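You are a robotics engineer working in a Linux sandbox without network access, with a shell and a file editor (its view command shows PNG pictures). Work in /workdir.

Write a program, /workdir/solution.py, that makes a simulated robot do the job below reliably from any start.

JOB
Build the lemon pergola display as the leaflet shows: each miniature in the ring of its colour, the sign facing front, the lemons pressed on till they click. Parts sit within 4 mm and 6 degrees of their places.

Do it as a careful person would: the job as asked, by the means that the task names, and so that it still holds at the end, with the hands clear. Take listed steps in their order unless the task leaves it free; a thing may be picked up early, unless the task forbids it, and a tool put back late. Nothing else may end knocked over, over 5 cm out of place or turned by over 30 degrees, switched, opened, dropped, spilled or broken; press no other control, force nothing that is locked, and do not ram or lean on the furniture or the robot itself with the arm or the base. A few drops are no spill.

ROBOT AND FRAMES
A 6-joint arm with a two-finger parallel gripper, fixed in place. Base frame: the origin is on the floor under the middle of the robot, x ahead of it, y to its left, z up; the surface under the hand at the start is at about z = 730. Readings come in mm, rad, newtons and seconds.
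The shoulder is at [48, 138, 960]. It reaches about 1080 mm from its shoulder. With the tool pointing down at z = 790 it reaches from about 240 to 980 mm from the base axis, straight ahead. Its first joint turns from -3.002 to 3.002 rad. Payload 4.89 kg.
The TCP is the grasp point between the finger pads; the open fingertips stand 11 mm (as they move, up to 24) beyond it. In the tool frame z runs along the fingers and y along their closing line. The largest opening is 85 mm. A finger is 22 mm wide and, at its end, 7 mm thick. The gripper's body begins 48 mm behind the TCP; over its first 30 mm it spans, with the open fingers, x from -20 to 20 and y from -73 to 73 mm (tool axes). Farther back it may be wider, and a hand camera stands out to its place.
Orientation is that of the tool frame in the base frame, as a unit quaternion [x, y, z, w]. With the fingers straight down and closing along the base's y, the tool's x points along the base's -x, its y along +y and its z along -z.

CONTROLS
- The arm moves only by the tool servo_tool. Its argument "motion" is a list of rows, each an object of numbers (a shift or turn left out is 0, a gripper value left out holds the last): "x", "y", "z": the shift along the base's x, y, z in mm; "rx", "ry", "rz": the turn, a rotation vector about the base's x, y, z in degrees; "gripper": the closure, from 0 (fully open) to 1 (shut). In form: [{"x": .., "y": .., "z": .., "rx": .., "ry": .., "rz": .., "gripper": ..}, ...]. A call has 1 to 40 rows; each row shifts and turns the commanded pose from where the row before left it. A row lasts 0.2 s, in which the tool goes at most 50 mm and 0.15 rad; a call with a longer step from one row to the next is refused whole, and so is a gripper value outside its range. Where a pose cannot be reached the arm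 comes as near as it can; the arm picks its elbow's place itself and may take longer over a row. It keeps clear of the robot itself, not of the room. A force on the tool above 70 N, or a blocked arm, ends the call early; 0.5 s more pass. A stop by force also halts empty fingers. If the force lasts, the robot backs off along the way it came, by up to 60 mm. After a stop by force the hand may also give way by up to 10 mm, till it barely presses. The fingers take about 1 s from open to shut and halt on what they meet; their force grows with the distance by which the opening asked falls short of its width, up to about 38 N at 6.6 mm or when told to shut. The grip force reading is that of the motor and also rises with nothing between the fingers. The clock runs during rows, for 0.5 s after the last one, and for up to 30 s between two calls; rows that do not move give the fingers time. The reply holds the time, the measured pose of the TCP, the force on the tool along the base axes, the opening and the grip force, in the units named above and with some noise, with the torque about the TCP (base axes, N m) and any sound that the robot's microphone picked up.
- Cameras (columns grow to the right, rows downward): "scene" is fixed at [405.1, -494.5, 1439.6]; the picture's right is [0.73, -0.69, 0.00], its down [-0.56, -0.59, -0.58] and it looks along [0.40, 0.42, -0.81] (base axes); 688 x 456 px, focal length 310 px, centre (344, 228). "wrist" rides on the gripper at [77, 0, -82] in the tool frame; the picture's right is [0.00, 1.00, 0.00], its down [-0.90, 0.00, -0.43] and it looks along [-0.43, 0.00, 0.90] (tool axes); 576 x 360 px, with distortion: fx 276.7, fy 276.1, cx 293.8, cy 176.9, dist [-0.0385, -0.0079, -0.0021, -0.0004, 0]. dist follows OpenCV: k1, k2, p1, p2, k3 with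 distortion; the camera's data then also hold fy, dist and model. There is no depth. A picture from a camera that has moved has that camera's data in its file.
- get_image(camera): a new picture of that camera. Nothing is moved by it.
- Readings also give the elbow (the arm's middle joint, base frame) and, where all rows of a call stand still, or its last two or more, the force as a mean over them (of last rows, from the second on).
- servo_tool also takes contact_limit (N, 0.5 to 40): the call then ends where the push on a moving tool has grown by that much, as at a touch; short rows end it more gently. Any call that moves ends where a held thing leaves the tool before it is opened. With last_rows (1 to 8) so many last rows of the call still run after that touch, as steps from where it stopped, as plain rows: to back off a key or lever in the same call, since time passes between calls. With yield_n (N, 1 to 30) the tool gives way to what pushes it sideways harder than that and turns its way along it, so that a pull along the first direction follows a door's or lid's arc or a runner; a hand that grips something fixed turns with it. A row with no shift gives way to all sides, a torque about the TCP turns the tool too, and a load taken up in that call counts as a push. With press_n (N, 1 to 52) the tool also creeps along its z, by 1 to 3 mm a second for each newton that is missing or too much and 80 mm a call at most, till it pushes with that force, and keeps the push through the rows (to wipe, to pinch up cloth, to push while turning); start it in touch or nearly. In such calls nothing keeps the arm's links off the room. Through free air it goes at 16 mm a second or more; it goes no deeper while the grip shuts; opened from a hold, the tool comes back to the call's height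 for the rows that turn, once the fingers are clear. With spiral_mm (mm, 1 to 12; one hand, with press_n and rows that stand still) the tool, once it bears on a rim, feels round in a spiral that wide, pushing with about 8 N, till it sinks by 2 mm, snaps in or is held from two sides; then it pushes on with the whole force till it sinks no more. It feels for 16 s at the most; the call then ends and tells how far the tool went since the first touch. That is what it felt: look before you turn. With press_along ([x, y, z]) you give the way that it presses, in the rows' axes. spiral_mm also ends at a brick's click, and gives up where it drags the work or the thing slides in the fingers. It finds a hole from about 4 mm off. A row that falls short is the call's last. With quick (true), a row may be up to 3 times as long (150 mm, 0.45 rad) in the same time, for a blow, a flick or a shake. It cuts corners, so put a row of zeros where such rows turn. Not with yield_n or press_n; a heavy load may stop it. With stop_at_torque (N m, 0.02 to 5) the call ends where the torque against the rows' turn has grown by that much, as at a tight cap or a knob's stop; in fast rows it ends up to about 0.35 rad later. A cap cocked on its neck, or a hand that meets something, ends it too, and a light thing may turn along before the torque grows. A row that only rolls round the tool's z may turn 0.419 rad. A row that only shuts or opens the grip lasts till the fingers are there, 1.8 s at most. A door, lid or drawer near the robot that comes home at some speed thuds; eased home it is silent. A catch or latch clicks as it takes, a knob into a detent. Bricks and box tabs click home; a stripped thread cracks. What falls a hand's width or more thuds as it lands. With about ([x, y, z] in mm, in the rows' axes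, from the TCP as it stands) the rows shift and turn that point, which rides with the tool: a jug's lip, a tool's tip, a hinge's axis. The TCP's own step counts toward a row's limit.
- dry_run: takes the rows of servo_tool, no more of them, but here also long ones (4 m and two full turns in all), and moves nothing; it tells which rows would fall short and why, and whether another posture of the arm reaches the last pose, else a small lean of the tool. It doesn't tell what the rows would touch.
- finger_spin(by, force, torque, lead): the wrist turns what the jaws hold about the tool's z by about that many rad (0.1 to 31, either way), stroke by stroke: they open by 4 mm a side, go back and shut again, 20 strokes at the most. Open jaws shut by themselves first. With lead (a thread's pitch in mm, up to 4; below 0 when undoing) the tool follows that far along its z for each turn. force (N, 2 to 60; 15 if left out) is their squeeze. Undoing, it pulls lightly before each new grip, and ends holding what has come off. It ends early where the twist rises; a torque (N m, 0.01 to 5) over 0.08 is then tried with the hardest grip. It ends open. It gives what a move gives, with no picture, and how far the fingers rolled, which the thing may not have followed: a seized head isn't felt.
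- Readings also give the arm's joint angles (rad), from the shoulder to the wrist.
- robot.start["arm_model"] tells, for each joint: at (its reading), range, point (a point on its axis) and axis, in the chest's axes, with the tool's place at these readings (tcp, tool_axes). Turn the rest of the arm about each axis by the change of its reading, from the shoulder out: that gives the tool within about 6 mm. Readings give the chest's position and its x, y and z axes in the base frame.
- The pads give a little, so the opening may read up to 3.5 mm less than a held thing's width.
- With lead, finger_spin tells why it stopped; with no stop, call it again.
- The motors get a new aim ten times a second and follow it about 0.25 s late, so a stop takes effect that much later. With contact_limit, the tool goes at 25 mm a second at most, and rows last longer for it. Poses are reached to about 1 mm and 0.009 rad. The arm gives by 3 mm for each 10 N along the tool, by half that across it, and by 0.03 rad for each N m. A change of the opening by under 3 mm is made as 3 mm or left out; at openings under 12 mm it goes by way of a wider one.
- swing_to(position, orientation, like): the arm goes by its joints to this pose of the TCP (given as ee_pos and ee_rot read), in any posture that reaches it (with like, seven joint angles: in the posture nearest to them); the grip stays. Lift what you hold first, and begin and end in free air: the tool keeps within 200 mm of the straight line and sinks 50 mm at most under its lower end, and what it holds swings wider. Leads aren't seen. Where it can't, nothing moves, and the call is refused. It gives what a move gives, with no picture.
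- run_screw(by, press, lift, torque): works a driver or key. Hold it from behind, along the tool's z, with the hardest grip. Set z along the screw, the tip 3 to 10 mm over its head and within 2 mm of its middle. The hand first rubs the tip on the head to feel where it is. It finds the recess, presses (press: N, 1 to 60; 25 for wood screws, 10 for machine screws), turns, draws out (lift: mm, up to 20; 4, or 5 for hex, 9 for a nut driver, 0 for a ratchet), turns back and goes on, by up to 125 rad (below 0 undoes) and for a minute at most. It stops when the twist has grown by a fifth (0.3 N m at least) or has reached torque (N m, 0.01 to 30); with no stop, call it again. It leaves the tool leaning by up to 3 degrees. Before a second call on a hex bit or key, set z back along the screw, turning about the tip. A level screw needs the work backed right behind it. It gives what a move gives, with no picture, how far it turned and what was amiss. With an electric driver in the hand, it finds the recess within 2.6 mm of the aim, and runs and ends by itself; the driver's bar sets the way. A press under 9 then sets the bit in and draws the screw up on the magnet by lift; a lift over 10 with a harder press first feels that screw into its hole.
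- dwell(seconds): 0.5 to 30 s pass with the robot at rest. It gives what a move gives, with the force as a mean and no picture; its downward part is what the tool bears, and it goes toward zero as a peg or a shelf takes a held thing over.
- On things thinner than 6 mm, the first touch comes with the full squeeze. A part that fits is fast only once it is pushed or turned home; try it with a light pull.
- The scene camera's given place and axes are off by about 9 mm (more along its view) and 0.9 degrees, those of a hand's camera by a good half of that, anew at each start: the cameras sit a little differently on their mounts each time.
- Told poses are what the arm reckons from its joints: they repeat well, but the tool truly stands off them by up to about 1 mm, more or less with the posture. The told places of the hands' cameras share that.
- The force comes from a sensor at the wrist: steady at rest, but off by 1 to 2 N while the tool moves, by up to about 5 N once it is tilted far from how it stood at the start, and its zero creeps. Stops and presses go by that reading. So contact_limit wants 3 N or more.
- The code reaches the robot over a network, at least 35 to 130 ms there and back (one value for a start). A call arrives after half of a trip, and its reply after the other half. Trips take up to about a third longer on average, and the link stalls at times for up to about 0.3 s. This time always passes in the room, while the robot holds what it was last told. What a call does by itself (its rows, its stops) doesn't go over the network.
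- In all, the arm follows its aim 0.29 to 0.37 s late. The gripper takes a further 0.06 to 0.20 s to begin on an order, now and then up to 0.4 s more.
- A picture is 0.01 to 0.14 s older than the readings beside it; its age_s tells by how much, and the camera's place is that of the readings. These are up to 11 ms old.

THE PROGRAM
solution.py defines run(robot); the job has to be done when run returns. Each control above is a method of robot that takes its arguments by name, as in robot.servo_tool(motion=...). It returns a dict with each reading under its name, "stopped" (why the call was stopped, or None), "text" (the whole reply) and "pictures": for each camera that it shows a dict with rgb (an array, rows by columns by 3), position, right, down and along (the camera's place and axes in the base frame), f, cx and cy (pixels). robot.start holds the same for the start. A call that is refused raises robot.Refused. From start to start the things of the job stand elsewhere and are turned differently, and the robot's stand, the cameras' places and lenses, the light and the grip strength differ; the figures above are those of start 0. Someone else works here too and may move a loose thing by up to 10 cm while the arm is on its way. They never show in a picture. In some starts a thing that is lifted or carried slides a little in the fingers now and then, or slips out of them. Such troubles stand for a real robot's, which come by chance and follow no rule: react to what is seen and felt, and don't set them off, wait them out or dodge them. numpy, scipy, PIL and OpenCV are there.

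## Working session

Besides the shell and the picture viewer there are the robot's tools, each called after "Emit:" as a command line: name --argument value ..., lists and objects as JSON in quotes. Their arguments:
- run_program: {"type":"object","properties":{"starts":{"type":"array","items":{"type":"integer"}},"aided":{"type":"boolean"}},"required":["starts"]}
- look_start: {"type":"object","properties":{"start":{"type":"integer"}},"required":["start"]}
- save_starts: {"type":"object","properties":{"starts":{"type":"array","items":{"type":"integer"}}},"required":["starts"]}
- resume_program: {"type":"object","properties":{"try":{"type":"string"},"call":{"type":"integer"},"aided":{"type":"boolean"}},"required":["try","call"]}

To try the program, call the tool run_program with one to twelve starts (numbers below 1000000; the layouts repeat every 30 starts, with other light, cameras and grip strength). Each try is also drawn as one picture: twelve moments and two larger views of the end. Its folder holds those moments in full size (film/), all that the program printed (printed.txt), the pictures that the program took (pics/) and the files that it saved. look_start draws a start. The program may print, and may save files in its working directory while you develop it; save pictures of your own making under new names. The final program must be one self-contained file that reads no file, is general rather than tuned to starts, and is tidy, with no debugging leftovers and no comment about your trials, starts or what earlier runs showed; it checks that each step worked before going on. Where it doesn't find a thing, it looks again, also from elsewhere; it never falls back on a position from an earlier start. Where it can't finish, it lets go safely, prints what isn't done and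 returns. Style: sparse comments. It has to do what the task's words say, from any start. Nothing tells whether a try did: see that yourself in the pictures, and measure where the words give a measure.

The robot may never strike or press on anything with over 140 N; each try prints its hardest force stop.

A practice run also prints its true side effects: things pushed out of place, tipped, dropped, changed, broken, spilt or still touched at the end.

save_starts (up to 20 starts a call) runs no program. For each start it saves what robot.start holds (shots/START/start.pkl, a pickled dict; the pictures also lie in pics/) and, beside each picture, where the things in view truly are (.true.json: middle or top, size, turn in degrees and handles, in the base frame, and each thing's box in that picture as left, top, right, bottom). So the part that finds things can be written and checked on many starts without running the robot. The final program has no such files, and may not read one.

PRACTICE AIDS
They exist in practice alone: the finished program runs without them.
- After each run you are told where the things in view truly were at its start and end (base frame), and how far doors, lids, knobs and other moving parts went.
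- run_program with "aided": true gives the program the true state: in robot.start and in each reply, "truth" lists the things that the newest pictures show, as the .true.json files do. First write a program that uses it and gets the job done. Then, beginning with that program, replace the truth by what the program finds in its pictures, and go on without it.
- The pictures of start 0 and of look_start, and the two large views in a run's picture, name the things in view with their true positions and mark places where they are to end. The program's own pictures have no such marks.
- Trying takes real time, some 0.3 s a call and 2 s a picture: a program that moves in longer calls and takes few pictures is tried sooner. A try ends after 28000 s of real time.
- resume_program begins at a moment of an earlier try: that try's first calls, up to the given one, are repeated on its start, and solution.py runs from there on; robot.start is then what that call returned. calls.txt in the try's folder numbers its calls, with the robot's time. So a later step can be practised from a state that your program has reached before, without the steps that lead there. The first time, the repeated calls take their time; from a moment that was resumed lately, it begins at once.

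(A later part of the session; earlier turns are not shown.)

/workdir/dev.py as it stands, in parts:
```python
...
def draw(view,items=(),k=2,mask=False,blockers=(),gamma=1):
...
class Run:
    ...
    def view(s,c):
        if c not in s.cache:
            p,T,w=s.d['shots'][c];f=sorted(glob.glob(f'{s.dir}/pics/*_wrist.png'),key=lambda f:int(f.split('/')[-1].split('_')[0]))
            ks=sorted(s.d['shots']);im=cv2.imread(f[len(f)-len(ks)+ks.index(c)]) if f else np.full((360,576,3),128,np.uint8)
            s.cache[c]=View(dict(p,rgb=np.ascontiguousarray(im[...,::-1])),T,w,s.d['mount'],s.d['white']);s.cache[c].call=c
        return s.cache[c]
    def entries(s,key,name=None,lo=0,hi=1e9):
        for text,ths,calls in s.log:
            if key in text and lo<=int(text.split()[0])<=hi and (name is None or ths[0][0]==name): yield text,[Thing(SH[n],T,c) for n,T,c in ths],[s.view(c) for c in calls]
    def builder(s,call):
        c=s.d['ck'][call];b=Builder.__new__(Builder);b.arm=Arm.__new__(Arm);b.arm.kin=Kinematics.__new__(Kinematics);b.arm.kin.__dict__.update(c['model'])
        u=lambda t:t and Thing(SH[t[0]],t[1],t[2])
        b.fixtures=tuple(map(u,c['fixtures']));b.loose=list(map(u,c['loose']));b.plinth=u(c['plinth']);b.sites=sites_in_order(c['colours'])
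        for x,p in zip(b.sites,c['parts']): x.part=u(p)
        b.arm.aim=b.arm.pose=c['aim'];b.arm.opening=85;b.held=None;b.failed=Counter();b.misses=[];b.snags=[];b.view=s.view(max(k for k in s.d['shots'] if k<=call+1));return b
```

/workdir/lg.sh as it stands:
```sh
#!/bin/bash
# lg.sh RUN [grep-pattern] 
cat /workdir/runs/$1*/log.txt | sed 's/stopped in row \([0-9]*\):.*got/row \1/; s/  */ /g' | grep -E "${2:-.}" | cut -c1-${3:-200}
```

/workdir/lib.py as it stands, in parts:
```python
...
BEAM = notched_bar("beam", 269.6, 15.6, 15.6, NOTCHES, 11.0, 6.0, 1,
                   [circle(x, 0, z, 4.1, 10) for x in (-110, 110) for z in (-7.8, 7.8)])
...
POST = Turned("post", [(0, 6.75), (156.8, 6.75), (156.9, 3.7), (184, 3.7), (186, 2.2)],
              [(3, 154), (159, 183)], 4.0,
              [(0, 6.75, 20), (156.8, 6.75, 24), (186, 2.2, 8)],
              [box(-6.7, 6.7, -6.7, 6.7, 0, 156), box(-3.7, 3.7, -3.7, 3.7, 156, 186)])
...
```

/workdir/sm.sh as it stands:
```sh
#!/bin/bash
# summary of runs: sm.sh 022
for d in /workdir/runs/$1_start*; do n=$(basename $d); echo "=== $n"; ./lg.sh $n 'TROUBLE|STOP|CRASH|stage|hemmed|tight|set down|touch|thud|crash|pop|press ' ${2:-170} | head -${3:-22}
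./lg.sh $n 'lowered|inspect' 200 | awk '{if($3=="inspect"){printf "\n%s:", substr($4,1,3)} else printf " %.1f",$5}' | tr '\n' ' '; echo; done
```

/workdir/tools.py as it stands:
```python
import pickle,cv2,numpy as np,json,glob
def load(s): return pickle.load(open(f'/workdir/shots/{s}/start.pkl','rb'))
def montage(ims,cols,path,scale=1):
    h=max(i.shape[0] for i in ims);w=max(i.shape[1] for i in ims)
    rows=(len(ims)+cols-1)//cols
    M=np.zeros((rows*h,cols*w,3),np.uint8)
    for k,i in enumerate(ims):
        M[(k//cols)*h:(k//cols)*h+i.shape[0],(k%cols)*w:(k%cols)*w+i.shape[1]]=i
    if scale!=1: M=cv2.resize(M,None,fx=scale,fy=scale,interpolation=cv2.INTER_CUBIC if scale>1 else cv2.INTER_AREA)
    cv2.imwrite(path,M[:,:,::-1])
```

Emit:
run_program --starts '[28,29,41,55,47,56]'

```text
start 28: the program ran to its end; ended at 1202 s after 604 calls; force stops 0; side effects: pg post1 on the floor; picture: runs/047_start28/film.png
truly, at the start (base frame, mm): tiled pergola plinth middle [694.0, -111.0, 744.0], turned 158.0 degrees; chestnut post middle [798.0, 321.0, 831.0], turned -90.0 degrees; chestnut post middle [798.0, 253.0, 831.0], turned -90.0 degrees; chestnut post middle [798.0, 185.0, 831.0], turned -90.0 degrees; chestnut post middle [798.0, 117.0, 831.0], turned -90.0 degrees; notched beam middle [847.0, -439.0, 754.0], turned -93.0 degrees; notched beam middle [882.0, -438.0, 738.0], turned -91.0 degrees; pergola rafter middle [692.0, -313.0, 754.0], turned 76.0 degrees; pergola rafter middle [661.0, -363.0, 754.0], turned -93.0 degrees; pergola rafter middle [617.0, -419.0, 753.0], turned -86.0 degrees; pergola rafter middle [655.0, -463.0, 754.0], turned -93.0 degrees; lemon display miniature middle [703.0, 162.0, 789.0], turned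 -77.0 degrees; melon display miniature middle [703.0, 333.0, 789.0], turned -110.0 degrees; pistachio display miniature middle [714.0, 102.0, 789.0], turned -59.0 degrees; aniseed display miniature middle [703.0, 219.0, 789.0], turned -88.0 degrees; berry display miniature middle [703.0, 276.0, 789.0], turned -99.0 degrees
truly, at the end (base frame, mm): tiled pergola plinth middle [694.0, -111.0, 744.0], turned 158.0 degrees; chestnut post middle [816.0, -102.0, 829.0], turned -114.0 degrees; chestnut post middle [349.0, 441.0, 7.0], turned -104.0 degrees; chestnut post middle [774.0, -204.0, 829.0], turned -112.0 degrees; chestnut post middle [613.0, -19.0, 829.0], turned -128.0 degrees; notched beam middle [846.0, -440.0, 754.0], turned -93.0 degrees; notched beam middle [882.0, -438.0, 738.0], turned -91.0 degrees; pergola rafter middle [691.0, -314.0, 754.0], turned 76.0 degrees; pergola rafter middle [661.0, -364.0, 754.0], turned -93.0 degrees; pergola rafter middle [617.0, -421.0, 753.0], turned -86.0 degrees; pergola rafter middle [655.0, -464.0, 754.0], turned -93.0 degrees; lemon display miniature middle [772.0, -148.0, 801.0], turned -129.0 degrees; melon display miniature middle [732.0, -132.0, 801.0], turned -148.0 degrees; pistachio display miniature middle [691.0, -115.0, 801.0], turned -85.0 degrees; aniseed display miniature middle [652.0, -100.0, 801.0], turned -77.0 degrees; berry display miniature middle [612.0, -82.0, 801.0], turned -131.0 degrees
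Not placed: 1 x post, 2 x beam, 4 x rafter, 4 x lemon; the post is not where it was.
calls 604 cpu 407

start 29: the program ran to its end; ended at 1371 s after 679 calls; force stops 0; side effects: none; picture: runs/047_start29/film.png
truly, at the start (base frame, mm): tiled pergola plinth middle [684.0, -137.0, 744.0], turned -86.0 degrees; chestnut post middle [748.0, 271.0, 831.0], turned -90.0 degrees; chestnut post middle [748.0, 203.0, 831.0], turned -90.0 degrees; chestnut post middle [748.0, 135.0, 831.0], turned -90.0 degrees; chestnut post middle [748.0, 67.0, 831.0], turned -90.0 degrees; notched beam middle [818.0, -428.0, 754.0], turned 101.0 degrees; notched beam middle [763.0, -458.0, 754.0], turned -90.0 degrees; pergola rafter middle [661.0, -328.0, 753.0], turned -67.0 degrees; pergola rafter middle [656.0, -408.0, 754.0], turned 93.0 degrees; pergola rafter middle [621.0, -444.0, 754.0], turned -90.0 degrees; pergola rafter middle [621.0, -494.0, 754.0], turned -90.0 degrees; lemon display miniature middle [653.0, 112.0, 789.0], turned -77.0 degrees; melon display miniature middle [634.0, 285.0, 789.0], turned 52.0 degrees; pistachio display miniature middle [653.0, 55.0, 789.0], turned -66.0 degrees; aniseed display miniature middle [653.0, 169.0, 789.0], turned -88.0 degrees; berry display miniature middle [653.0, 226.0, 789.0], turned -99.0 degrees
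truly, at the end (base frame, mm): tiled pergola plinth middle [684.0, -137.0, 744.0], turned -86.0 degrees; chestnut post middle [636.0, -251.0, 829.0], turned -131.0 degrees; chestnut post middle [746.0, -244.0, 829.0], turned -131.0 degrees; chestnut post middle [622.0, -31.0, 829.0], turned -101.0 degrees; chestnut post middle [731.0, -24.0, 829.0], turned -101.0 degrees; notched beam middle [629.0, -141.0, 901.0], turned 94.0 degrees; notched beam middle [738.0, -134.0, 901.0], turned -86.0 degrees; pergola rafter middle [682.0, -113.0, 905.0], turned 94.0 degrees; pergola rafter middle [689.0, -209.0, 905.0], turned 94.0 degrees; pergola rafter middle [685.0, -161.0, 905.0], turned 94.0 degrees; pergola rafter middle [679.0, -66.0, 905.0], turned -87.0 degrees; lemon display miniature middle [683.0, -52.0, 801.0], turned -103.0 degrees; melon display miniature middle [686.0, -95.0, 801.0], turned -4.0 degrees; pistachio display miniature middle [689.0, -138.0, 801.0], turned -108.0 degrees; aniseed display miniature middle [691.0, -180.0, 801.0], turned -130.0 degrees; berry display miniature middle [694.0, -222.0, 801.0], turned -155.0 degrees
All parts are placed.
calls 679 cpu 211

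start 41: the program ran to its end; ended at 1274 s after 658 calls; force stops 0; side effects: none; picture: runs/047_start41/film.png
truly, at the start (base frame, mm): tiled pergola plinth middle [698.0, 4.0, 744.0], turned -85.0 degrees; chestnut post middle [848.0, 421.0, 831.0], turned -90.0 degrees; chestnut post middle [848.0, 353.0, 831.0], turned -90.0 degrees; chestnut post middle [848.0, 285.0, 831.0], turned -90.0 degrees; chestnut post middle [848.0, 217.0, 831.0], turned -90.0 degrees; notched beam middle [937.0, -348.0, 747.0], turned -66.0 degrees; notched beam middle [854.0, -306.0, 754.0], turned -88.0 degrees; pergola rafter middle [666.0, -199.0, 753.0], turned 75.0 degrees; pergola rafter middle [716.0, -259.0, 754.0], turned 91.0 degrees; pergola rafter middle [712.0, -295.0, 754.0], turned -88.0 degrees; pergola rafter middle [713.0, -345.0, 754.0], turned -88.0 degrees; lemon display miniature middle [753.0, 262.0, 789.0], turned -77.0 degrees; melon display miniature middle [753.0, 433.0, 789.0], turned -110.0 degrees; pistachio display miniature middle [753.0, 205.0, 789.0], turned -66.0 degrees; aniseed display miniature middle [753.0, 319.0, 789.0], turned -88.0 degrees; berry display miniature middle [753.0, 376.0, 789.0], turned -99.0 degrees
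truly, at the end (base frame, mm): tiled pergola plinth middle [698.0, 4.0, 744.0], turned -85.0 degrees; chestnut post middle [634.0, 109.0, 829.0], turned -115.0 degrees; chestnut post middle [744.0, 118.0, 829.0], turned -100.0 degrees; chestnut post middle [653.0, -111.0, 829.0], turned -130.0 degrees; notched beam middle [753.0, 9.0, 901.0], turned 95.0 degrees; notched beam middle [643.0, -1.0, 901.0], turned -85.0 degrees; pergola rafter middle [704.0, -67.0, 905.0], turned 95.0 degrees; pergola rafter middle [692.0, 76.0, 905.0], turned 95.0 degrees; pergola rafter middle [696.0, 28.0, 905.0], turned -85.0 degrees; pergola rafter middle [700.0, -20.0, 905.0], turned -85.0 degrees; lemon display miniature middle [696.0, 90.0, 801.0], turned -87.0 degrees; melon display miniature middle [699.0, 47.0, 801.0], turned -165.0 degrees; pistachio display miniature middle [703.0, 5.0, 801.0], turned -106.0 degrees; aniseed display miniature middle [707.0, -38.0, 801.0], turned -143.0 degrees; berry display miniature middle [712.0, -81.0, 801.0], turned -154.0 degrees; pergola sign middle [639.0, -2.0, 769.0], turned -85.0 degrees
All parts are placed.
calls 658 cpu 177

start 55: the program ran to its end; ended at 2729 s after 1856 calls; force stops 0; side effects: none; picture: runs/047_start55/film.png
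truly, at the start (base frame, mm): tiled pergola plinth middle [605.0, -33.0, 744.0], turned 156.0 degrees; chestnut post middle [681.0, 380.0, 831.0], turned -89.0 degrees; chestnut post middle [682.0, 312.0, 831.0], turned -89.0 degrees; chestnut post middle [682.0, 244.0, 831.0], turned -89.0 degrees; chestnut post middle [683.0, 176.0, 831.0], turned -89.0 degrees; notched beam middle [798.0, -408.0, 738.0], turned 88.0 degrees; notched beam middle [706.0, -383.0, 754.0], turned -94.0 degrees; pergola rafter middle [602.0, -221.0, 744.0], turned -107.0 degrees; pergola rafter middle [568.0, -309.0, 754.0], turned -94.0 degrees; pergola rafter middle [545.0, -367.0, 754.0], turned 87.0 degrees; pergola rafter middle [562.0, -409.0, 754.0], turned -94.0 degrees; lemon display miniature middle [587.0, 220.0, 789.0], turned -76.0 degrees; melon display miniature middle [586.0, 391.0, 789.0], turned -109.0 degrees; pistachio display miniature middle [588.0, 163.0, 789.0], turned -65.0 degrees; aniseed display miniature middle [587.0, 277.0, 789.0], turned -87.0 degrees; berry display miniature middle [586.0, 334.0, 789.0], turned -98.0 degrees
truly, at the end (base frame, mm): tiled pergola plinth middle [605.0, -33.0, 744.0], turned 156.0 degrees; chestnut post middle [682.0, -129.0, 829.0], turned -143.0 degrees; chestnut post middle [726.0, -31.0, 829.0], turned -130.0 degrees; chestnut post middle [481.0, -39.0, 829.0], turned -114.0 degrees; chestnut post middle [525.0, 58.0, 829.0], turned -97.0 degrees; notched beam middle [582.0, -85.0, 901.0], turned 156.0 degrees; notched beam middle [624.0, 9.0, 901.0], turned -24.0 degrees; pergola rafter middle [580.0, 310.0, 746.0], turned 6.0 degrees; pergola rafter middle [670.0, -65.0, 908.0], turned 155.0 degrees; pergola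 rafter middle [582.0, -26.0, 908.0], turned -25.0 degrees; pergola rafter middle [626.0, -46.0, 908.0], turned 156.0 degrees; lemon display miniature middle [682.0, -72.0, 801.0], turned -100.0 degrees; melon display miniature middle [642.0, -54.0, 801.0], turned -149.0 degrees; pistachio display miniature middle [602.0, -37.0, 801.0], turned -96.0 degrees; aniseed display miniature middle [563.0, -21.0, 801.0], turned -111.0 degrees; berry display miniature middle [524.0, -2.0, 801.0], turned -137.0 degrees
Not placed: 1 x rafter, 4 x lemon; the rafter does not go in.
calls 1856 cpu 275

start 47: the program ran to its end; ended at 1473 s after 680 calls; force stops 0; side effects: none; picture: runs/047_start47/film.png
truly, at the start (base frame, mm): tiled pergola plinth middle [635.0, -55.0, 744.0], turned 98.0 degrees; chestnut post middle [788.0, 374.0, 831.0], turned -92.0 degrees; chestnut post middle [785.0, 306.0, 831.0], turned -92.0 degrees; chestnut post middle [783.0, 238.0, 831.0], turned -92.0 degrees; chestnut post middle [780.0, 170.0, 831.0], turned -92.0 degrees; notched beam middle [921.0, -406.0, 743.0], turned 40.0 degrees; notched beam middle [794.0, -388.0, 754.0], turned -93.0 degrees; pergola rafter middle [657.0, -267.0, 754.0], turned -93.0 degrees; pergola rafter middle [655.0, -316.0, 754.0], turned -93.0 degrees; pergola rafter middle [607.0, -445.0, 746.0], turned 89.0 degrees; pergola rafter middle [643.0, -381.0, 754.0], turned 69.0 degrees; lemon display miniature middle [687.0, 219.0, 789.0], turned -79.0 degrees; melon display miniature middle [693.0, 390.0, 789.0], turned -112.0 degrees; pistachio display miniature middle [685.0, 162.0, 789.0], turned -68.0 degrees; aniseed display miniature middle [689.0, 276.0, 789.0],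 turned -90.0 degrees; berry display miniature middle [691.0, 333.0, 789.0], turned -101.0 degrees
truly, at the end (base frame, mm): tiled pergola plinth middle [635.0, -55.0, 744.0], turned 99.0 degrees; chestnut post middle [705.0, -155.0, 829.0], turned -129.0 degrees; chestnut post middle [673.0, 62.0, 829.0], turned -113.0 degrees; chestnut post middle [566.0, 42.0, 829.0], turned -115.0 degrees; chestnut post middle [711.0, 84.0, 737.0], turned 59.0 degrees; notched beam middle [583.0, -50.0, 852.0], turned -81.0 degrees; notched beam middle [689.0, -46.0, 901.0], turned -81.0 degrees; pergola rafter middle [657.0, -266.0, 754.0], turned -92.0 degrees; pergola rafter middle [655.0, -317.0, 754.0], turned -93.0 degrees; pergola rafter middle [607.0, -445.0, 746.0], turned 89.0 degrees; pergola rafter middle [643.0, -381.0, 754.0], turned 69.0 degrees; lemon display miniature middle [643.0, -141.0, 801.0], turned -116.0 degrees; melon display miniature middle [636.0, -98.0, 801.0], turned -178.0 degrees; pistachio display miniature middle [630.0, -55.0, 801.0], turned -105.0 degrees; aniseed display miniature middle [624.0, -13.0, 801.0], turned -142.0 degrees; berry display miniature middle [617.0, 30.0, 801.0], turned -153.0 degrees
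Not placed: 1 x beam, 4 x rafter, 4 x lemon; no beam is to be seen.
calls 680 cpu 632

start 56: the program ran to its end; ended at 1150 s after 604 calls; force stops 0; side effects: none; picture: runs/047_start56/film.png
truly, at the start (base frame, mm): tiled pergola plinth middle [689.0, 68.0, 744.0], turned -89.0 degrees; chestnut post middle [806.0, 469.0, 831.0], turned -90.0 degrees; chestnut post middle [806.0, 401.0, 831.0], turned -90.0 degrees; chestnut post middle [806.0, 333.0, 831.0], turned -90.0 degrees; chestnut post middle [806.0, 265.0, 831.0], turned -90.0 degrees; notched beam middle [853.0, -279.0, 754.0], turned -92.0 degrees; notched beam middle [805.0, -278.0, 754.0], turned -92.0 degrees; pergola rafter middle [692.0, -105.0, 735.0], turned 77.0 degrees; pergola rafter middle [665.0, -209.0, 754.0], turned -92.0 degrees; pergola rafter middle [694.0, -260.0, 754.0], turned -99.0 degrees; pergola rafter middle [662.0, -309.0, 754.0], turned -92.0 degrees; lemon display miniature middle [711.0, 310.0, 789.0], turned -77.0 degrees; melon display miniature middle [711.0, 481.0, 789.0], turned -110.0 degrees; pistachio display miniature middle [711.0, 253.0, 789.0], turned -66.0 degrees; aniseed display miniature middle [711.0, 367.0, 789.0], turned -88.0 degrees; berry display miniature middle [711.0, 424.0, 789.0], turned -99.0 degrees
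truly, at the end (base frame, mm): tiled pergola plinth middle [689.0, 68.0, 744.0], turned -89.0 degrees; chestnut post middle [741.0, 179.0, 829.0], turned -103.0 degrees; chestnut post middle [746.0, -41.0, 829.0], turned -118.0 degrees; chestnut post middle [631.0, 176.0, 829.0], turned -104.0 degrees; chestnut post middle [637.0, -44.0, 829.0], turned -118.0 degrees; notched beam middle [634.0, 66.0, 901.0], turned -88.0 degrees; notched beam middle [744.0, 69.0, 901.0], turned -89.0 degrees; pergola rafter middle [691.0, -4.0, 905.0], turned 92.0 degrees; pergola rafter middle [689.0, 44.0, 905.0], turned -88.0 degrees; pergola rafter middle [688.0, 91.0, 905.0], turned -88.0 degrees; pergola rafter middle [687.0, 139.0, 905.0], turned -88.0 degrees; lemon display miniature middle [692.0, 154.0, 801.0], turned -91.0 degrees; melon display miniature middle [692.0, 111.0, 801.0], turned -93.0 degrees; pistachio display miniature middle [693.0, 67.0, 801.0], turned -34.0 degrees; aniseed display miniature middle [694.0, 24.0, 801.0], turned -56.0 degrees; berry display miniature middle [695.0, -19.0, 801.0], turned -68.0 degrees
All parts are placed.
calls 604 cpu 210
```

```bash
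cd /workdir && ./sm.sh 047 150 24
```

```text
=== 047_start28
 33 69.0 TROUBLE the lemon is not where it was
 65 137.8 stage post 7.28 tilts 25.29 60.00 open 28 [-17.1 0.0 129.6] to [602.0 427.5 754.1]
 78 166.7 set down -0.30
 92 192.3 stage red miniature 0.08 tilts 0.24 0.00 open 32 [-0.0 0.0 105.7] to [663.5 149.2 843.6]
 98 203.4 STOP stopped in row 7: the held thing left the tool; the commanded pose is now the measured one [0.4 -0.1 -0.1] [-0.1 0.1 -8.6] [stopped in 
 98 203.4 TROUBLE the red miniature did not come away
 134 281.7 stage red miniature 1.77 tilts 14.96 15.00 open 32 [-3.3 0.0 107.1] to [695.0 149.5 845.0]
 146 304.9 set down 0.54
 156 321.1 TROUBLE the blue miniature is not where it was
 184 386.9 stage yellow miniature 7.54 tilts 15.05 0.00 open 44 [-17.0 0.0 48.0] to [636.4 -237.5 762.4]
 200 423.8 set down 0.33
 284 572.0 TROUBLE the blue miniature is not where it was
 312 629.2 stage blue miniature 5.65 tilts 1.19 0.00 open 44 [-17.0 0.0 48.0] to [636.4 -237.5 762.4]
 325 662.0 set down 0.32
 512 1014.2 STOP stopped in row 7: the held thing left the tool; the commanded pose is now the measured one [-0.5 3.0 -3.4] [1.2 0.3 -5.9] [stopped in
 512 1014.2 TROUBLE the post did not come away
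 547 1077.1 SOUND heard: thud, thud, thud, thud
 547 1077.1 STOP stopped in row 8: the held thing left the tool; the commanded pose is now the measured one [0.2 2.0 -2.7] [26.3 558.7 -78.5] [heard: 
 547 1077.1 TROUBLE the arm was stopped on its way (stopped in row 8: the held thing left the tool; the commanded pose is now the measured one)
 575 1136.6 TROUBLE the post is not where it was
 603 1194.8 TROUBLE the post is not where it was
 lem: yel: pos: yel: blu: red: yel: blu: red: yel: blu: yel: yel: 5.9 ora: 0.2 gre: -0.0 blu: blu: blu: 1.6 red: 0.2 sig: 3.4 -0.0 pos: 0.9 pos: 0.4 pos: 1.4 pos: pos: pos: pos:
=== 047_start29
 33 70.9 stage lemon 5.04 tilts 41.27 45.00 open 44 [-12.0 0.0 32.0] to [543.6 371.4 762.3]
 46 98.6 set down 0.57
 48 102.2 hemmed in lemon [534.2 9.4 743.9] 16.56
 52 114.9 stage lemon 2.14 tilts 2.06 2.00 open 44 [-16.4 0.0 15.6] to [621.7 376.1 767.1]
 68 149.9 set down -2.33
 98 208.2 hemmed in lemon [710.1 120.5 753.7] 16.44
 122 254.1 hemmed in lemon [710.1 120.5 753.7] 16.44
 145 292.1 hemmed in lemon [710.1 120.5 753.7] 16.45
 149 306.1 stage lemon 22.62 tilts 17.98 29.20 open 54 [-15.3 8.5 19.8] to [755.5 378.7 765.0]
 165 342.2 set down -1.93
 451 896.6 stage rafter 14.47 tilts 34.82 0.00 open 24 [52.0 -0.0 25.2] to [560.9 169.2 771.1]
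 465 964.7 set down 2.47
 554 1125.5 touch -0.01 [-0.2 -0.1 1.2]
 555 1127.5 press 20 high -1.61 [-0.2 -0.1 20.0] 1
 595 1195.2 stage lemon 1.92 tilts 2.02 2.00 open 44 [-16.4 0.0 15.6] to [645.3 134.3 774.9]
 611 1235.2 set down -1.27
 lem: lem: yel: 5.2 ora: -0.4 gre: 0.3 lem: blu: 0.3 red: -0.1 sig: -0.8 pos: -0.6 pos: 0.1 pos: -0.0 pos: 0.2 bea: 0.7 bea: -0.0 raf: -0.0 raf: -0.8 raf: raf: -0.2 raf: 0.3 lem: 2.0 lem: 1.5 lem: lem: 1.3 lem: 1.4
=== 047_start41
 33 71.9 stage lemon 1.96 tilts 15.47 13.00 open 44 [-17.0 0.0 20.0] to [691.0 528.2 766.4]
 49 106.5 set down -2.05
 51 110.1 hemmed in lemon [804.0 337.9 754.0] 17.09
 51 110.1 hemmed in lemon [591.6 435.5 741.2] 16.84
 55 120.3 stage lemon 2.04 tilts 2.52 2.00 open 44 [-16.4 0.0 15.6] to [757.1 526.0 766.8]
 71 150.0 set down -1.91
 73 153.6 hemmed in lemon [804.0 337.9 754.0] 17.09
 99 202.5 hemmed in lemon [804.0 337.9 754.0] 17.07
 124 248.5 hemmed in lemon [804.0 337.9 754.0] 17.09
 152 297.7 hemmed in lemon [804.0 337.9 754.0] 17.09
 548 1047.5 stage lemon 1.88 tilts 1.72 2.00 open 44 [-16.4 0.0 15.6] to [745.8 250.2 774.7]
 564 1088.3 set down -1.91
 602 1152.0 stage lemon 1.88 tilts 1.68 2.00 open 44 [-16.4 0.0 15.6] to [745.5 283.9 774.7]
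 618 1190.0 set down -2.43
 lem: lem: yel: 6.0 ora: 1.2 gre: 0.9 blu: 1.0 red: 1.0 sig: -0.9 pos: 0.3 pos: -0.8 pos: 0.1 pos: 0.5 bea: 0.2 bea: 0.6 raf: -0.1 raf: -0.7 raf: -0.3 raf: -0.6 lem: 3.2 lem: 0.7 lem: lem: 0.8 lem: lem: 1.7
=== 047_start47
 29 37.9 hemmed in lemon [589.4 91.6 744.3] 22.46
 33 71.6 stage lemon 18.42 tilts 19.41 13.00 open 54 [-17.7 0.0 22.1] to [638.8 472.9 766.4]
 46 105.3 set down -1.85
 433 786.7 TROUBLE the beam at (0, 55) on the plinth has fallen
 461 852.8 TROUBLE the beam is not where it was
 489 927.6 stage beam 9.00 tilts 49.60 60.00 open 30 [-12.4 -21.3 -0.0] to [658.4 171.5 884.6]
 492 950.4 TROUBLE the beam is not where it was
 520 1018.7 stage beam 8.98 tilts 18.34 75.00 open 30 [-18.4 0.0 -21.2] to [692.6 221.9 890.5]
 536 1069.0 set down -1.10
 547 1099.7 SOUND heard: thud
 549 1103.4 TROUBLE the fingers did not close on the beam
 577 1170.5 TROUBLE the beam is not where it was
 611 1242.3 TROUBLE no beam is to be seen
 645 1340.1 TROUBLE no beam is to be seen
 679 1438.6 TROUBLE no beam is to be seen
 lem: yel: 5.4 ora: -0.2 gre: 0.1 blu: 0.6 red: -0.8 sig: -0.7 pos: -0.1 pos: 0.9 pos: -0.4 pos: -0.6 bea: 0.1 bea: 15.3 16.6 28.4 18.9 23.3 -7.7 -7.4 -5.9 bea: bea: bea: bea: bea:
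=== 047_start55
 33 64.4 stage lemon 5.09 tilts 39.38 45.00 open 44 [-12.0 0.0 32.0] to [527.6 471.0 761.9]
 49 97.2 set down -0.42
 55 109.7 stage lemon 4.71 tilts 37.63 17.00 open 44 [-14.7 0.0 11.5] to [636.9 473.6 765.9]
 71 143.0 set down -1.46
 368 666.7 stage beam 9.53 tilts 14.94 75.00 open 30 [-6.4 0.0 -21.2] to [559.8 275.8 879.0]
 373 689.7 TROUBLE the fingers met something on their way to the beam
 401 726.4 stage beam 7.23 tilts 29.93 60.00 open 30 [12.4 0.0 -21.3] to [602.5 276.2 884.8]
 415 765.6 set down 0.61
 421 775.2 TROUBLE the beam is not where it was
 449 825.1 stage beam 7.74 tilts 10.10 75.00 open 30 [-6.4 -21.2 -0.0] to [560.3 276.2 878.8]
 462 863.4 set down 1.08
 562 1018.8 TROUBLE the rafter is not where it was
1151 1873.2 TROUBLE the rafter does not go in
1159 1887.8 set down 0.68
1439 2203.4 TROUBLE the rafter does not go in
1446 2210.7 set down 11.40
1457 2229.5 set down -0.38
1589 2382.4 TROUBLE the rafter does not go in
1599 2398.1 set down 0.00
1718 2541.3 TROUBLE the rafter does not go in
1724 2554.2 set down -0.10
1844 2702.9 TROUBLE the rafter does not go in
1853 2721.0 set down -0.10
 lem: lem: yel: 5.1 ora: -0.1 gre: 1.2 blu: -1.0 red: -1.1 sig: 0.0 pos: 1.2 pos: 0.3 pos: 1.0 pos: 0.7 bea: 0.9 bea: bea: bea: bea: bea: 0.1 raf: 4.4 1.7 raf: 3.4 1.7 raf: raf: 3.7 2.7 raf: 1.6 raf: 1.5 raf: 3.7 2.2 raf: 3.2 2.5 raf: 3.8 3.2 raf: 3.4 2.9 raf: 1.4 raf: 1.8 raf: 1.6 raf: 4.0 3.4 5.5 2.9 raf: 4.9 4.0 5.5 2.9 raf: 2.7 raf: 2.6 raf: 4.7 3.7 5.4 3.3 9.5 5.4 5.5 5.5 raf: 4.2 3.5 3.6 4.8 10.2 2.5 raf: 11.0 3.9 4.8 3.8 10.3 3.1 raf: 4.9 4.9 5.4 5.2 11.1 4.5 5.3 5.5 raf: 4.3 3.8 3.7 4.6 3.4 3.2 5.1 4.6 raf: 5.2 5.1 5.0 8.9 5.3 5.1 5.1 8.9 raf: 4.5 4.7 4.3 8.7 11.6 4.6 4.5 8.9
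=== 047_start56
 255 482.5 TROUBLE the post is not where it was
 428 819.5 stage rafter 11.29 tilts 44.80 45.00 open 30 [-5.5 22.6 -0.0] to [650.3 461.1 829.0]
 445 869.1 set down -0.46
 yel: 3.8 ora: -1.3 gre: 0.5 blu: -1.0 red: -1.1 sig: -1.3 pos: 0.8 pos: -1.0 pos: 0.3 pos: pos: -0.0 bea: 0.7 bea: 0.3 raf: -0.7 raf: -1.6 raf: -1.3 raf: raf: -0.7 lem: 0.1 lem: 1.1 lem: 0.7 lem: 0.1
```

```bash
cd /workdir && ./lg.sh 047_start47 . 170 | awk '$1>=296 && $1<=436' | grep -v track | head -70; sed -n '/def lead_in/,/def put/p' src/h_build.py
```

```text
 299 576.9 measure post [-1.1 -1.2 0.2] 1.06 merit 0.98
 299 576.9 --- checkpoint 10 cpu 98.75
 303 585.7 inspect beam [793.7 -387.6 753.7] [0.3 -0.2 -0.4] tilt 0.09 merit 0.80
 303 585.7 plan 0.44 tilts 0.09 0.00 open 30 [0.0 -0.0 19.1]
 306 594.7 hover [0.1 0.1 -0.1] merit 0.63
 308 600.1 shut 16.00 [0.4 -0.9 1.4] [-0.9 0.1 1.2]
 313 608.5 in hand 0 [0.0 0.0 -0.0] [-0.0 0.0 0.1] merit 0.76
 313 608.5 in hand 0.05 [0.0 0.0 -0.2] [-0.0 0.1 0.1] merit 0.77
 313 608.5 in hand 0.17 [0.1 0.0 -0.3] [-0.0 0.2 0.1] merit 0.77
 315 610.0 creep [0.4 0.0 -9.4] [0.9 1.3 -2.8]
 316 612.0 creep [0.4 0.0 -0.1] [0.9 1.3 -2.8]
 317 612.9 creep [0.5 0.0 -0.2] [0.9 1.3 -2.8]
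 318 613.9 creep [-0.8 0.4 0.3] [0.9 1.3 -2.8]
 320 620.6 lowered high 0.09 [0.3 -0.1] [0.6 -0.7 1.3] [0.0 0.1 0.0]
 325 627.7 measure beam [0.9 -0.1 -0.2] 1.58 merit 0.81
 325 627.7 --- checkpoint 11 cpu 104.02
 329 635.8 inspect beam [920.6 -405.5 743.1] [0.5 -0.2 0.1] tilt 2.57 merit 0.80
 329 635.8 plan 3.25 tilts 14.01 15.00 open 30 [-6.4 0.0 21.2]
 332 642.8 hover [-0.1 -0.0 -0.0] merit 0.74
 334 648.0 shut 16.00 [0.9 -0.4 0.3] [0.3 0.3 0.2]
 339 657.1 in hand 0 [-0.1 -0.1 -0.0] [-0.0 -0.0 -0.1] merit 0.80
 339 657.1 in hand 0.05 [0.0 -0.1 -0.4] [-0.0 0.1 -0.1] merit 0.84
 339 657.1 in hand 0.17 [0.3 -0.0 -0.6] [-0.0 0.2 -0.1] merit 0.85
 341 658.5 creep [0.4 -0.2 -8.2] [-2.4 -0.5 0.6]
 342 660.5 creep [-0.7 -0.9 -0.8] [-3.7 -2.0 0.8]
 343 661.4 creep [-0.4 0.5 0.4] [-0.9 -1.8 0.8]
 344 662.4 creep [0.3 -0.5 -0.4] [-2.4 -0.5 0.6]
 346 667.0 lowered high 15.33 [-0.5 -0.2] [0.5 0.0 0.4] [-0.0 0.1 0.0]
 347 668.4 pushed high 14.68 [0.5 -0.6] [0.7 0.2 1.5] [0.1 0.1 0.0]
 352 673.5 in hand 0 [0.0 -0.2 0.0] [0.0 0.0 -0.4] merit 0.23
 352 673.5 in hand 0.05 [0.0 -0.1 -1.7] [-0.0 6.5 0.0] merit 0.82
 352 673.5 in hand 0.17 [-0.4 -0.1 -1.8] [-0.0 6.7 0.1] merit 0.82
 354 674.9 creep [0.0 -0.1 -9.0] [0.8 -0.2 -0.4]
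 355 676.9 creep [0.2 -0.1 -0.1] [2.4 1.0 -2.1]
 356 680.4 lowered high 16.60 [0.8 1.0] [1.3 0.1 1.1] [0.1 0.2 -0.0]
 357 682.0 pushed high 15.66 [0.8 0.4] [0.9 -0.1 0.8] [0.0 0.1 -0.0]
 362 687.1 in hand 0 [-0.0 -0.3 -0.0] [0.0 0.0 0.1] merit 0.20
 362 687.1 in hand 0.05 [-0.0 0.3 1.1] [0.1 10.3 0.2] merit 0.40
 362 687.1 in hand 0.17 [-1.0 0.4 -0.6] [0.0 6.6 0.1] merit 0.79
 364 688.7 creep [-0.2 -3.0 -9.1] [-2.3 -1.9 -2.9]
 365 690.7 creep [0.1 -0.2 0.1] [-0.6 -2.8 -1.2]
 366 692.6 lowered high 28.45 [-0.1 0.7] [1.0 0.2 1.6] [0.1 0.1 -0.0]
 371 697.9 in hand 0 [-0.0 -0.2 -0.0] [-0.0 -0.0 -0.1] merit 0.74
 371 697.9 in hand 0.05 [0.0 -0.2 0.2] [-0.0 -0.3 -0.1] merit 0.79
 371 697.9 in hand 0.17 [0.6 -0.2 -0.3] [-0.0 -0.2 -0.1] merit 0.81
 373 699.4 creep [-0.2 1.2 -8.9] [-2.5 -1.6 -2.4]
 374 701.3 creep [-1.1 0.9 -0.5] [-2.5 -1.6 -2.4]
 375 702.3 creep [0.8 -0.2 0.8] [-2.5 -1.6 -2.4]
 376 703.2 creep [0.3 0.5 -0.4] [0.6 -1.0 -1.1]
 378 707.2 lowered high 18.91 [0.4 0.8] [0.9 -0.1 1.5] [-0.0 0.1 -0.0]
 379 708.8 pushed high 18.27 [0.7 0.4] [0.7 -0.5 1.4] [0.1 0.0 -0.0]
 380 710.6 pushed hard high 17.34 [1.2 -0.2] [0.9 -0.9 0.8] [-0.1 0.1 -0.0]
 385 715.8 in hand 0 [-0.0 -0.1 -0.0] [-0.0 -0.0 0.0] merit 0.37
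 385 715.8 in hand 0.05 [-0.0 -0.1 0.8] [-0.0 1.4 0.0] merit 0.37
 385 715.8 in hand 0.17 [-1.2 -0.0 1.2] [-0.0 1.5 -0.1] merit 0.42
 387 717.4 creep [0.6 -0.9 -9.1] [2.3 -5.9 -2.9]
 388 719.4 creep [0.5 0.3 -0.4] [5.2 -2.6 -2.3]
 389 720.4 creep [0.5 0.3 -0.4] [4.8 -2.3 -0.8]
 390 721.4 creep [-0.9 0.4 -0.3] [4.8 -2.3 -0.8]
 392 724.9 lowered high 23.27 [-0.1 0.4] [1.1 0.0 2.6] [-0.0 0.1 -0.1]
 393 726.3 pushed high 23.27 [-0.0 -0.3] [1.1 -0.2 2.1] [-0.0 0.1 -0.1]
 394 728.0 pushed hard high 23.14 [0.3 -0.5] [1.2 -0.1 1.5] [-0.1 0.1 -0.0]
 399 733.3 in hand 0 [0.0 -0.2 -0.0] [-0.0 -0.0 -0.0] merit 0.23
 399 733.3 in hand 0.05 [0.0 0.0 0.8] [0.0 -3.7 0.2] merit 0.40
 399 733.3 in hand 0.17 [-0.8 -0.0 0.8] [0.0 -3.6 0.3] merit 0.41
 401 734.9 creep [-1.5 -0.7 -8.9] [-1.2 -6.8 -4.1]
 402 736.8 creep [-0.6 -0.0 -0.7] [10.4 -6.1 -4.2]
 403 737.7 creep [0.4 -0.0 -0.6] [7.3 -6.0 -2.7]
 404 738.7 creep [0.0 0.4 0.6] [10.4 -6.1 -4.2]
 406 745.8 lowered high -7.72 [0.1 0.5] [1.2 0.1 3.5] [0.3 0.2 -0.1]
    def lead_in(self, T):
        """Wiggles one corner of the sign into the slot and up to its end, so that the other corner clears the rim."""
        def tool(end, tilt, outward, aside, high):
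            move = shift(end * (65 + outward), aside, high) @ turn(Y, end * tilt) @ shift(-65 * end)
            return T @ self.held.pose @ move @ inv(self.held.pose)

        arm, boxes, near = self.arm, self.obstacles(), np.copysign(1, self.hold.tool[0, 3])
        end = max((near, -near), key=lambda end: min(2, self.clearance(tool(end, 7, 0, 0, 5), arm.opening, boxes)))
        stops = [(7, -4, 0, 13), (7, -4, 0, 10), (7, -4, 1.1, 9), (7, -4, -1.1, 7.5), (7, -4, 1.1, 6), (7, -4, 0, 4.5),
                 (7, 1.4, 0, 4.5), (3.5, 1.7, 0, 4.5), (0, 1.7, 0, 5), (0, 0.5, 0, 3)]
        poses = [tool(end, *stop) for a, b in zip(stops, stops[1:]) for stop in np.linspace(a, b, 4)]
        arm.go(shift(z=4) @ poses[0], 6)
        arm.creep(poses[0], apply(self.held.pose, (65 * end, 0, 0)))
        arm.send([arm.aim @ inv(poses[0]) @ pose for pose in poses], contact_limit=12)
        note('led in', end, arm.reply['stopped'], arm.reply['force'], arm.reply['wrist_torque'])  # DEV

    def insert(self, site, attempt):
        """Lets the held part down into its place; tells whether it went in. Later attempts feel about for it."""
        arm, shape = self.arm, site.shape
        self.travel(shift(z=site.sink + 12) @ self.target(site))
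        self.track([self.look()])
        if shape is SIGN and attempt:
            self.level_sign(self.target(site))
        T, foot, clicks = self.target(site), self.held.pose[:3, 3].copy(), arm.clicks
        along = unit(np.cross(T[:3, 1], Z))
        T = shift(*JOGS[attempt] @ np.array([along, np.cross(Z, along)])) @ T
        if shape is SIGN:
            self.lead_in(T)
        else:
            arm.creep(shift(z=site.sink + 3) @ T, foot)

        def high():
            return (apply(arm.pose, foot) - apply(T, foot))[2]

        def entered():
            return high() < site.sink - 2

        def seated():
            return arm.clicks > clicks if shape is LEMON else high() < (0.8 if isinstance(shape, Turned) else 3.2)

        arm.push(5, site.sink + 10)
        note('lowered', 'high', high(), (apply(arm.pose, foot) - apply(T, foot))[:2], arm.reply["force"], arm.reply["wrist_torque"])  # DEV
        if not seated() and shape is not RAFTER and (entered() or shape in (BOTTLE, POST)):
            arm.push(11, high() + 10)
            note('pushed', 'high', high(), (apply(arm.pose, foot) - apply(T, foot))[:2], arm.reply["force"], arm.reply["wrist_torque"])  # DEV
        if not seated() and entered() and (isinstance(shape, Turned) or (attempt >= 2 and shape is not RAFTER)):
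            arm.push(26 if shape in (BOTTLE, POST) else 18, high() + 15)
            note('pushed hard', 'high', high(), (apply(arm.pose, foot) - apply(T, foot))[:2], arm.reply["force"], arm.reply["wrist_torque"])  # DEV
        if shape is LEMON and not seated() and high() < 6:
            # It may be let go for a harder press only if it really is on the pin.
            part = refit(self.in_hand(), [self.look()], self.standing(), 6.0, 0.5)
            return norm(part.pose[:3, 3] - apply(T, foot) - 2 * Z) < 4.5
        return seated() if shape is LEMON else -7 < high() < (5 if shape is BOTTLE else 3.2)

    def put(self, site, place):
```

```bash
cd /workdir && cat t48.py t43.py; cat src/f_plan.py
```

```text
from dev import *
import sys
r=Run(sys.argv[1]);tiles=[]
for key,c,k in eval(sys.argv[2]):
    for text,ths,vs in r.entries(key,None,c,c):
        im=draw(vs[k],[(t.shape,t.pose) for t in ths[:1]],1).copy();cv2.putText(im,f'{key} {c}',(5,20),0,.6,(255,0,255),2);tiles.append(im)
if len(tiles)%2: tiles.append(tiles[0]*0)
cv2.imwrite('tmp/a.png',np.vstack([np.hstack(tiles[i:i+2]) for i in range(0,len(tiles),2)])[...,::-1]);print('ok')
from dev import *
import sys
r=Run(sys.argv[1]);pt=np.array(eval(sys.argv[2]),float);lo,hi=int(sys.argv[3]),int(sys.argv[4]);size=int(sys.argv[5]) if len(sys.argv)>5 else 160
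tiles=[]
for c in sorted(r.d['shots']):
    if lo<=c<=hi:
        v=r.view(c)
        if v.inside(v.project(pt[None]),-20)[0] and (pt-v.eye)@v.pose[:3,2]>0:
            im=crop(v,[],pt,size,2).copy();cv2.putText(im,str(c),(5,20),0,.7,(255,0,255),2);cv2.circle(im,(size,size),3,(255,0,255),-1);tiles.append(im)
n=max(1,1280//(2*size));tiles=tiles[-3*n:]
while len(tiles)%n: tiles.append(tiles[0]*0)
cv2.imwrite('tmp/a.png',np.vstack([np.hstack(tiles[i:i+n]) for i in range(0,len(tiles),n)])[...,::-1]);print('ok')
# ---------------------------------------------------------------- holds and places

class Hold:
    """A way to hold a part: the fingertips reach depth past the point, the pads are width apart."""

    def __init__(self, cost, point, R, depth, width, spare):
        self.cost, self.width, self.opening = cost, width, round(width + spare)
        self.tool = placed(R, np.add(point, (depth - fingertip(width)) * R[:3, 2]))


@lru_cache(maxsize=None)
def holds_for(shape, quarter=0):
    """The holds for a part, best first; a bar may lie some quarter turns from upright."""
    if shape is SIGN and quarter == 2:
        return sorted(holds_for(SIGN, 1) + holds_for(SIGN, 3), key=lambda hold: hold.cost)
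    holds = []
    for (spare, extra), pitch in product(((14, 0), (7, 3)), range(-135, 136, 15)):
        cost, R, slant = extra + abs(pitch) / 15, downward(0, pitch), np.radians(abs(pitch))
        if shape is BOTTLE:
            if abs(pitch) <= 60:
                holds.append(Hold(cost, (0, 0, 95), R, 14 - abs(pitch) / 8, 17.7, spare))
            if abs(pitch) >= 30:
                holds.append(Hold(cost - 0.5, (0, 0, 48), R, 7, 30, spare))
        elif shape is POST:
            if abs(pitch) <= 60:
                holds.append(Hold(cost, (0, 0, 138), R, 17, 13.5, spare))
            if abs(pitch) >= 30:
                holds.append(Hold(cost, (0, 0, 100), R, (4.8 - 11 * abs(np.cos(slant))) / np.sin(slant), 13.5, spare))
        elif shape is LEMON:
            holds.append(Hold(extra + abs(pitch) / 60 + 0.7 * (pitch < 0), (0, 0, 20), R, 7, 29.8, spare))
        elif abs(pitch) <= 45:
            lying = shift(*shape.middle) @ turn(X, -90 * quarter)
            width, height = shape.size[1:][::(-1) ** quarter]
            ends = [x for x in (52, -52, 70, -70, 110, -110) if abs(x) < shape.size[0] / 2 - 12]
            for x, side, shallow in product([0, 12, -12, 25, -25, 45, -45] + ends, (0, 180), (0, 3.5, 6)):
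                low = max(min(2.2, height - 5) - height / 2, height / 2 - 13.4) + shallow
                point = (x * np.cos(np.radians(side)), 0, low + 11 * np.sin(slant))
                best = -12 if shape is RAFTER else 0
                if low < height / 2 - 3:
                    holds.append(Hold(cost + abs(x - best) / 20 + shallow / 2, apply(lying, point),
                                      lying @ turn(Z, side) @ R, 0, width, spare))
    if shape is LEMON:
        # Skewed holds serve only to fetch a lemon out of a corner.
        for skew, pitch in product(range(0, 360, 15), range(-30, 31, 15)):
            R = downward(0, 90) @ turn(Z, skew) @ turn(Y, pitch)
            cost = 16 + abs(pitch) / 15 + 2 * abs(np.sin(np.radians(2 * skew)))
            holds.append(Hold(cost, shape.middle, R, 4.5, np.ptp(shape.skin @ R[:3, 1]), 9))
    holds = [hold for hold in holds if gap(shape.boxes, apply(hold.tool, hand_skin(85)[2][0])) > 5]
    return sorted(holds, key=lambda hold: hold.cost)


def on_end(thing):
    return isinstance(thing.shape, Block) and abs(thing.pose[2, 0]) > 0.9


def quarter_of(thing):
    """How many quarter turns about its length a flat-faced part lies from upright."""
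    if isinstance(thing.shape, Turned) or on_end(thing):
        return 0
    return round(heading(thing.pose[2, 2:0:-1]) / 90) % 4


def rolled(shape, T, degrees):
    return T @ shift(*shape.middle) @ turn(X, degrees) @ shift(*-shape.middle)


def settled(thing):
    """The thing once it has tipped onto its nearest face."""
    shape, T = thing.shape, thing.pose
    if isinstance(shape, Block) and not on_end(thing):
        flat = rolled(shape, T, 90 * quarter_of(thing) - heading(T[2, 2:0:-1]))
        T = shift(z=apply(T, shape.skin)[:, 2].min() - apply(flat, shape.skin)[:, 2].min()) @ flat
    return Thing(shape, T, thing.colour)


def variants(shape, T):
    """The poses in which a part looks the same as at T."""
    if isinstance(shape, Turned):
        level = heading(T[2, :2]) if abs(T[2, 2]) < 0.9 else 0
        return [T @ turn(Z, level + a) for a in range(0, 360, 15)]
    return [T] if shape is SIGN else [T, T @ turn(Z, 180)]


def nearest_variant(shape, T, like):
    if isinstance(shape, Turned):
        return placed(swing(like[:3, 2], T[:3, 2]) @ like, T[:3, 3])
    return min(variants(shape, T), key=lambda V: norm(rotvec(V @ inv(like))))


def spanning(a, b, drop):
    """The level pose midway between two points, its x running from one to the other."""
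    return shift(*(a + b) / 2 - drop * Z) @ turn(Z, heading(b - a))


class Site:
    """A place in the display: its part, its pose on the plinth, how far the part sinks in, and what it rests on."""

    def __init__(self, shape, x, y, z, sink, colour=None, on=(), yaw=0):
        self.shape, self.colour, self.sink, self.on = shape, colour, sink, on
        self.kind, self.plan, self.part = (shape, colour), shift(x, y, z) @ turn(Z, yaw), None
        self.clicked = self.doubtful = False

    def pose(self, plinth):
        """Where the part belongs, given how the parts under it really stand."""
        T = plinth @ self.plan
        points = []
        for site in self.on:
            nominal, actual = plinth @ site.plan, site.part.pose
            if site.shape is POST:
                points.append(apply(actual, (0, 0, 180)))
            else:
                points.append(apply(nearest_variant(BEAM, actual, nominal), (self.plan[0, 3], 0, 0)))
        if not points:
            return T
        if len(points) == 2:
            T = spanning(*points, 0)
        return placed(T, np.r_[np.mean(points, 0)[:2], (plinth @ self.plan)[2, 3]])

    def __str__(self):
        x, y = self.plan[:2, 3]
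        return f"{Thing(self.shape, self.plan, self.colour)} at ({x:.0f}, {y:.0f}) on the plinth"


POST_SINK, SIGN_SINK, LEMON_SINK = 22.0, 10.0, 12.7


def sites_in_order(colours):
    """The places of all parts, in the order of the leaflet."""
    shoulder = 157.2 - POST_SINK
    bottles = [Site(BOTTLE, x, y, -8, 8, colour) for (x, y), colour in zip(RINGS, colours)]
    posts = [Site(POST, x, y, -POST_SINK, POST_SINK) for x, y in HOLES]
    beams = [Site(BEAM, 0, HOLES[k][1], shoulder + 7.8, 30, on=posts[k:k + 2]) for k in (0, 2)]
    rafters = [Site(RAFTER, x, 0, shoulder + 11.9, 12, on=beams, yaw=90) for x in NOTCHES]
    lemons = [Site(LEMON, x, y, 186 - POST_SINK - LEMON_SINK, LEMON_SINK, on=[beams[y > 0]]) for x, y in HOLES]
    return bottles + [Site(SIGN, 0, SLOT_Y, -SIGN_SINK, SIGN_SINK)] + posts + beams + rafters + lemons
```

```bash
cd /workdir && ./lg.sh 047_start47 'measure post|track' 170 | awk '$1>=200 && $1<=356'; cat > t63.py <<'E'
from dev import *
r=Run('047_start47');b=r.builder(325)
tiles=[]
posts=[(POST,s.part.pose) for s in b.sites[6:10]]
for text,ths,vs in r.entries('inspect',None,329,329):
    for v in vs: tiles.append(draw(v,[(BEAM,ths[0].pose)],1))
for text,ths,vs in list(r.entries('in hand',None,339,339))[:1]:
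    tiles.append(draw(vs[1],[(BEAM,ths[0].pose)]+posts,1))
tiles.append(draw(r.view(341),posts,1))
tiles.append(draw(r.view(352),posts,1))
tiles.append(draw(r.view(354),[],1))
montage(tiles,2,'tmp/a.png')
E
python3 t63.py
```

```text
 213 419.7 track [-0.0 0.1 -0.0] 0.00 [0.94 120]
 215 421.8 track [-0.1 0.2 -0.1] -0.02 [0.93 87]
 225 438.1 track [0.0 0.0 0.0] -0.01 [0.93 223]
 225 438.1 measure post [0.8 -0.9 0.0] 0.76 merit 0.98
 239 464.7 track [0.0 -0.0 0.3] -0.01 [0.93 163]
 241 467.2 track [0.0 -0.0 -0.4] 0.01 [0.92 104]
 253 487.2 track [-0.0 -0.1 0.1] -0.00 [0.91 240]
 253 487.2 measure post [0.6 0.4 0.2] 0.26 merit 0.94
 267 513.7 track [0.1 0.3 0.2] -0.04 [0.93 129]
 269 516.2 track [0.0 -0.3 0.0] 0.04 [0.93 86]
 276 529.8 track [-0.2 0.1 -0.4] 0.03 [0.93 112]
 276 529.8 measure post [-0.1 0.7 0.3] 0.52 merit 0.96
 290 560.7 track [0.1 0.0 0.3] -0.01 [0.90 124]
 292 563.2 track [-0.2 0.0 0.1] 0.00 [0.92 91]
 299 576.9 track [0.1 -0.1 -0.1] 0.03 [0.94 162]
 299 576.9 measure post [-1.1 -1.2 0.2] 1.06 merit 0.98
 313 608.5 track [0.2 -0.2 -0.4] -0.03 [0.93 70]
 315 610.0 track [-0.1 0.2 0.0] -0.00 [0.93 73]
 325 627.7 track [0.1 -0.2 0.7] -0.03 [0.92 214]
 339 657.1 track [-0.0 0.2 -0.1] -0.03 [0.86 22]
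 341 658.5 track [0.1 0.1 -0.1] -0.05 [0.83 19]
 352 673.5 track [-0.1 0.2 -0.0] 0.03 [0.85 20]
 354 674.9 track [-0.5 0.6 -0.1] -0.01 [0.62 5]
```

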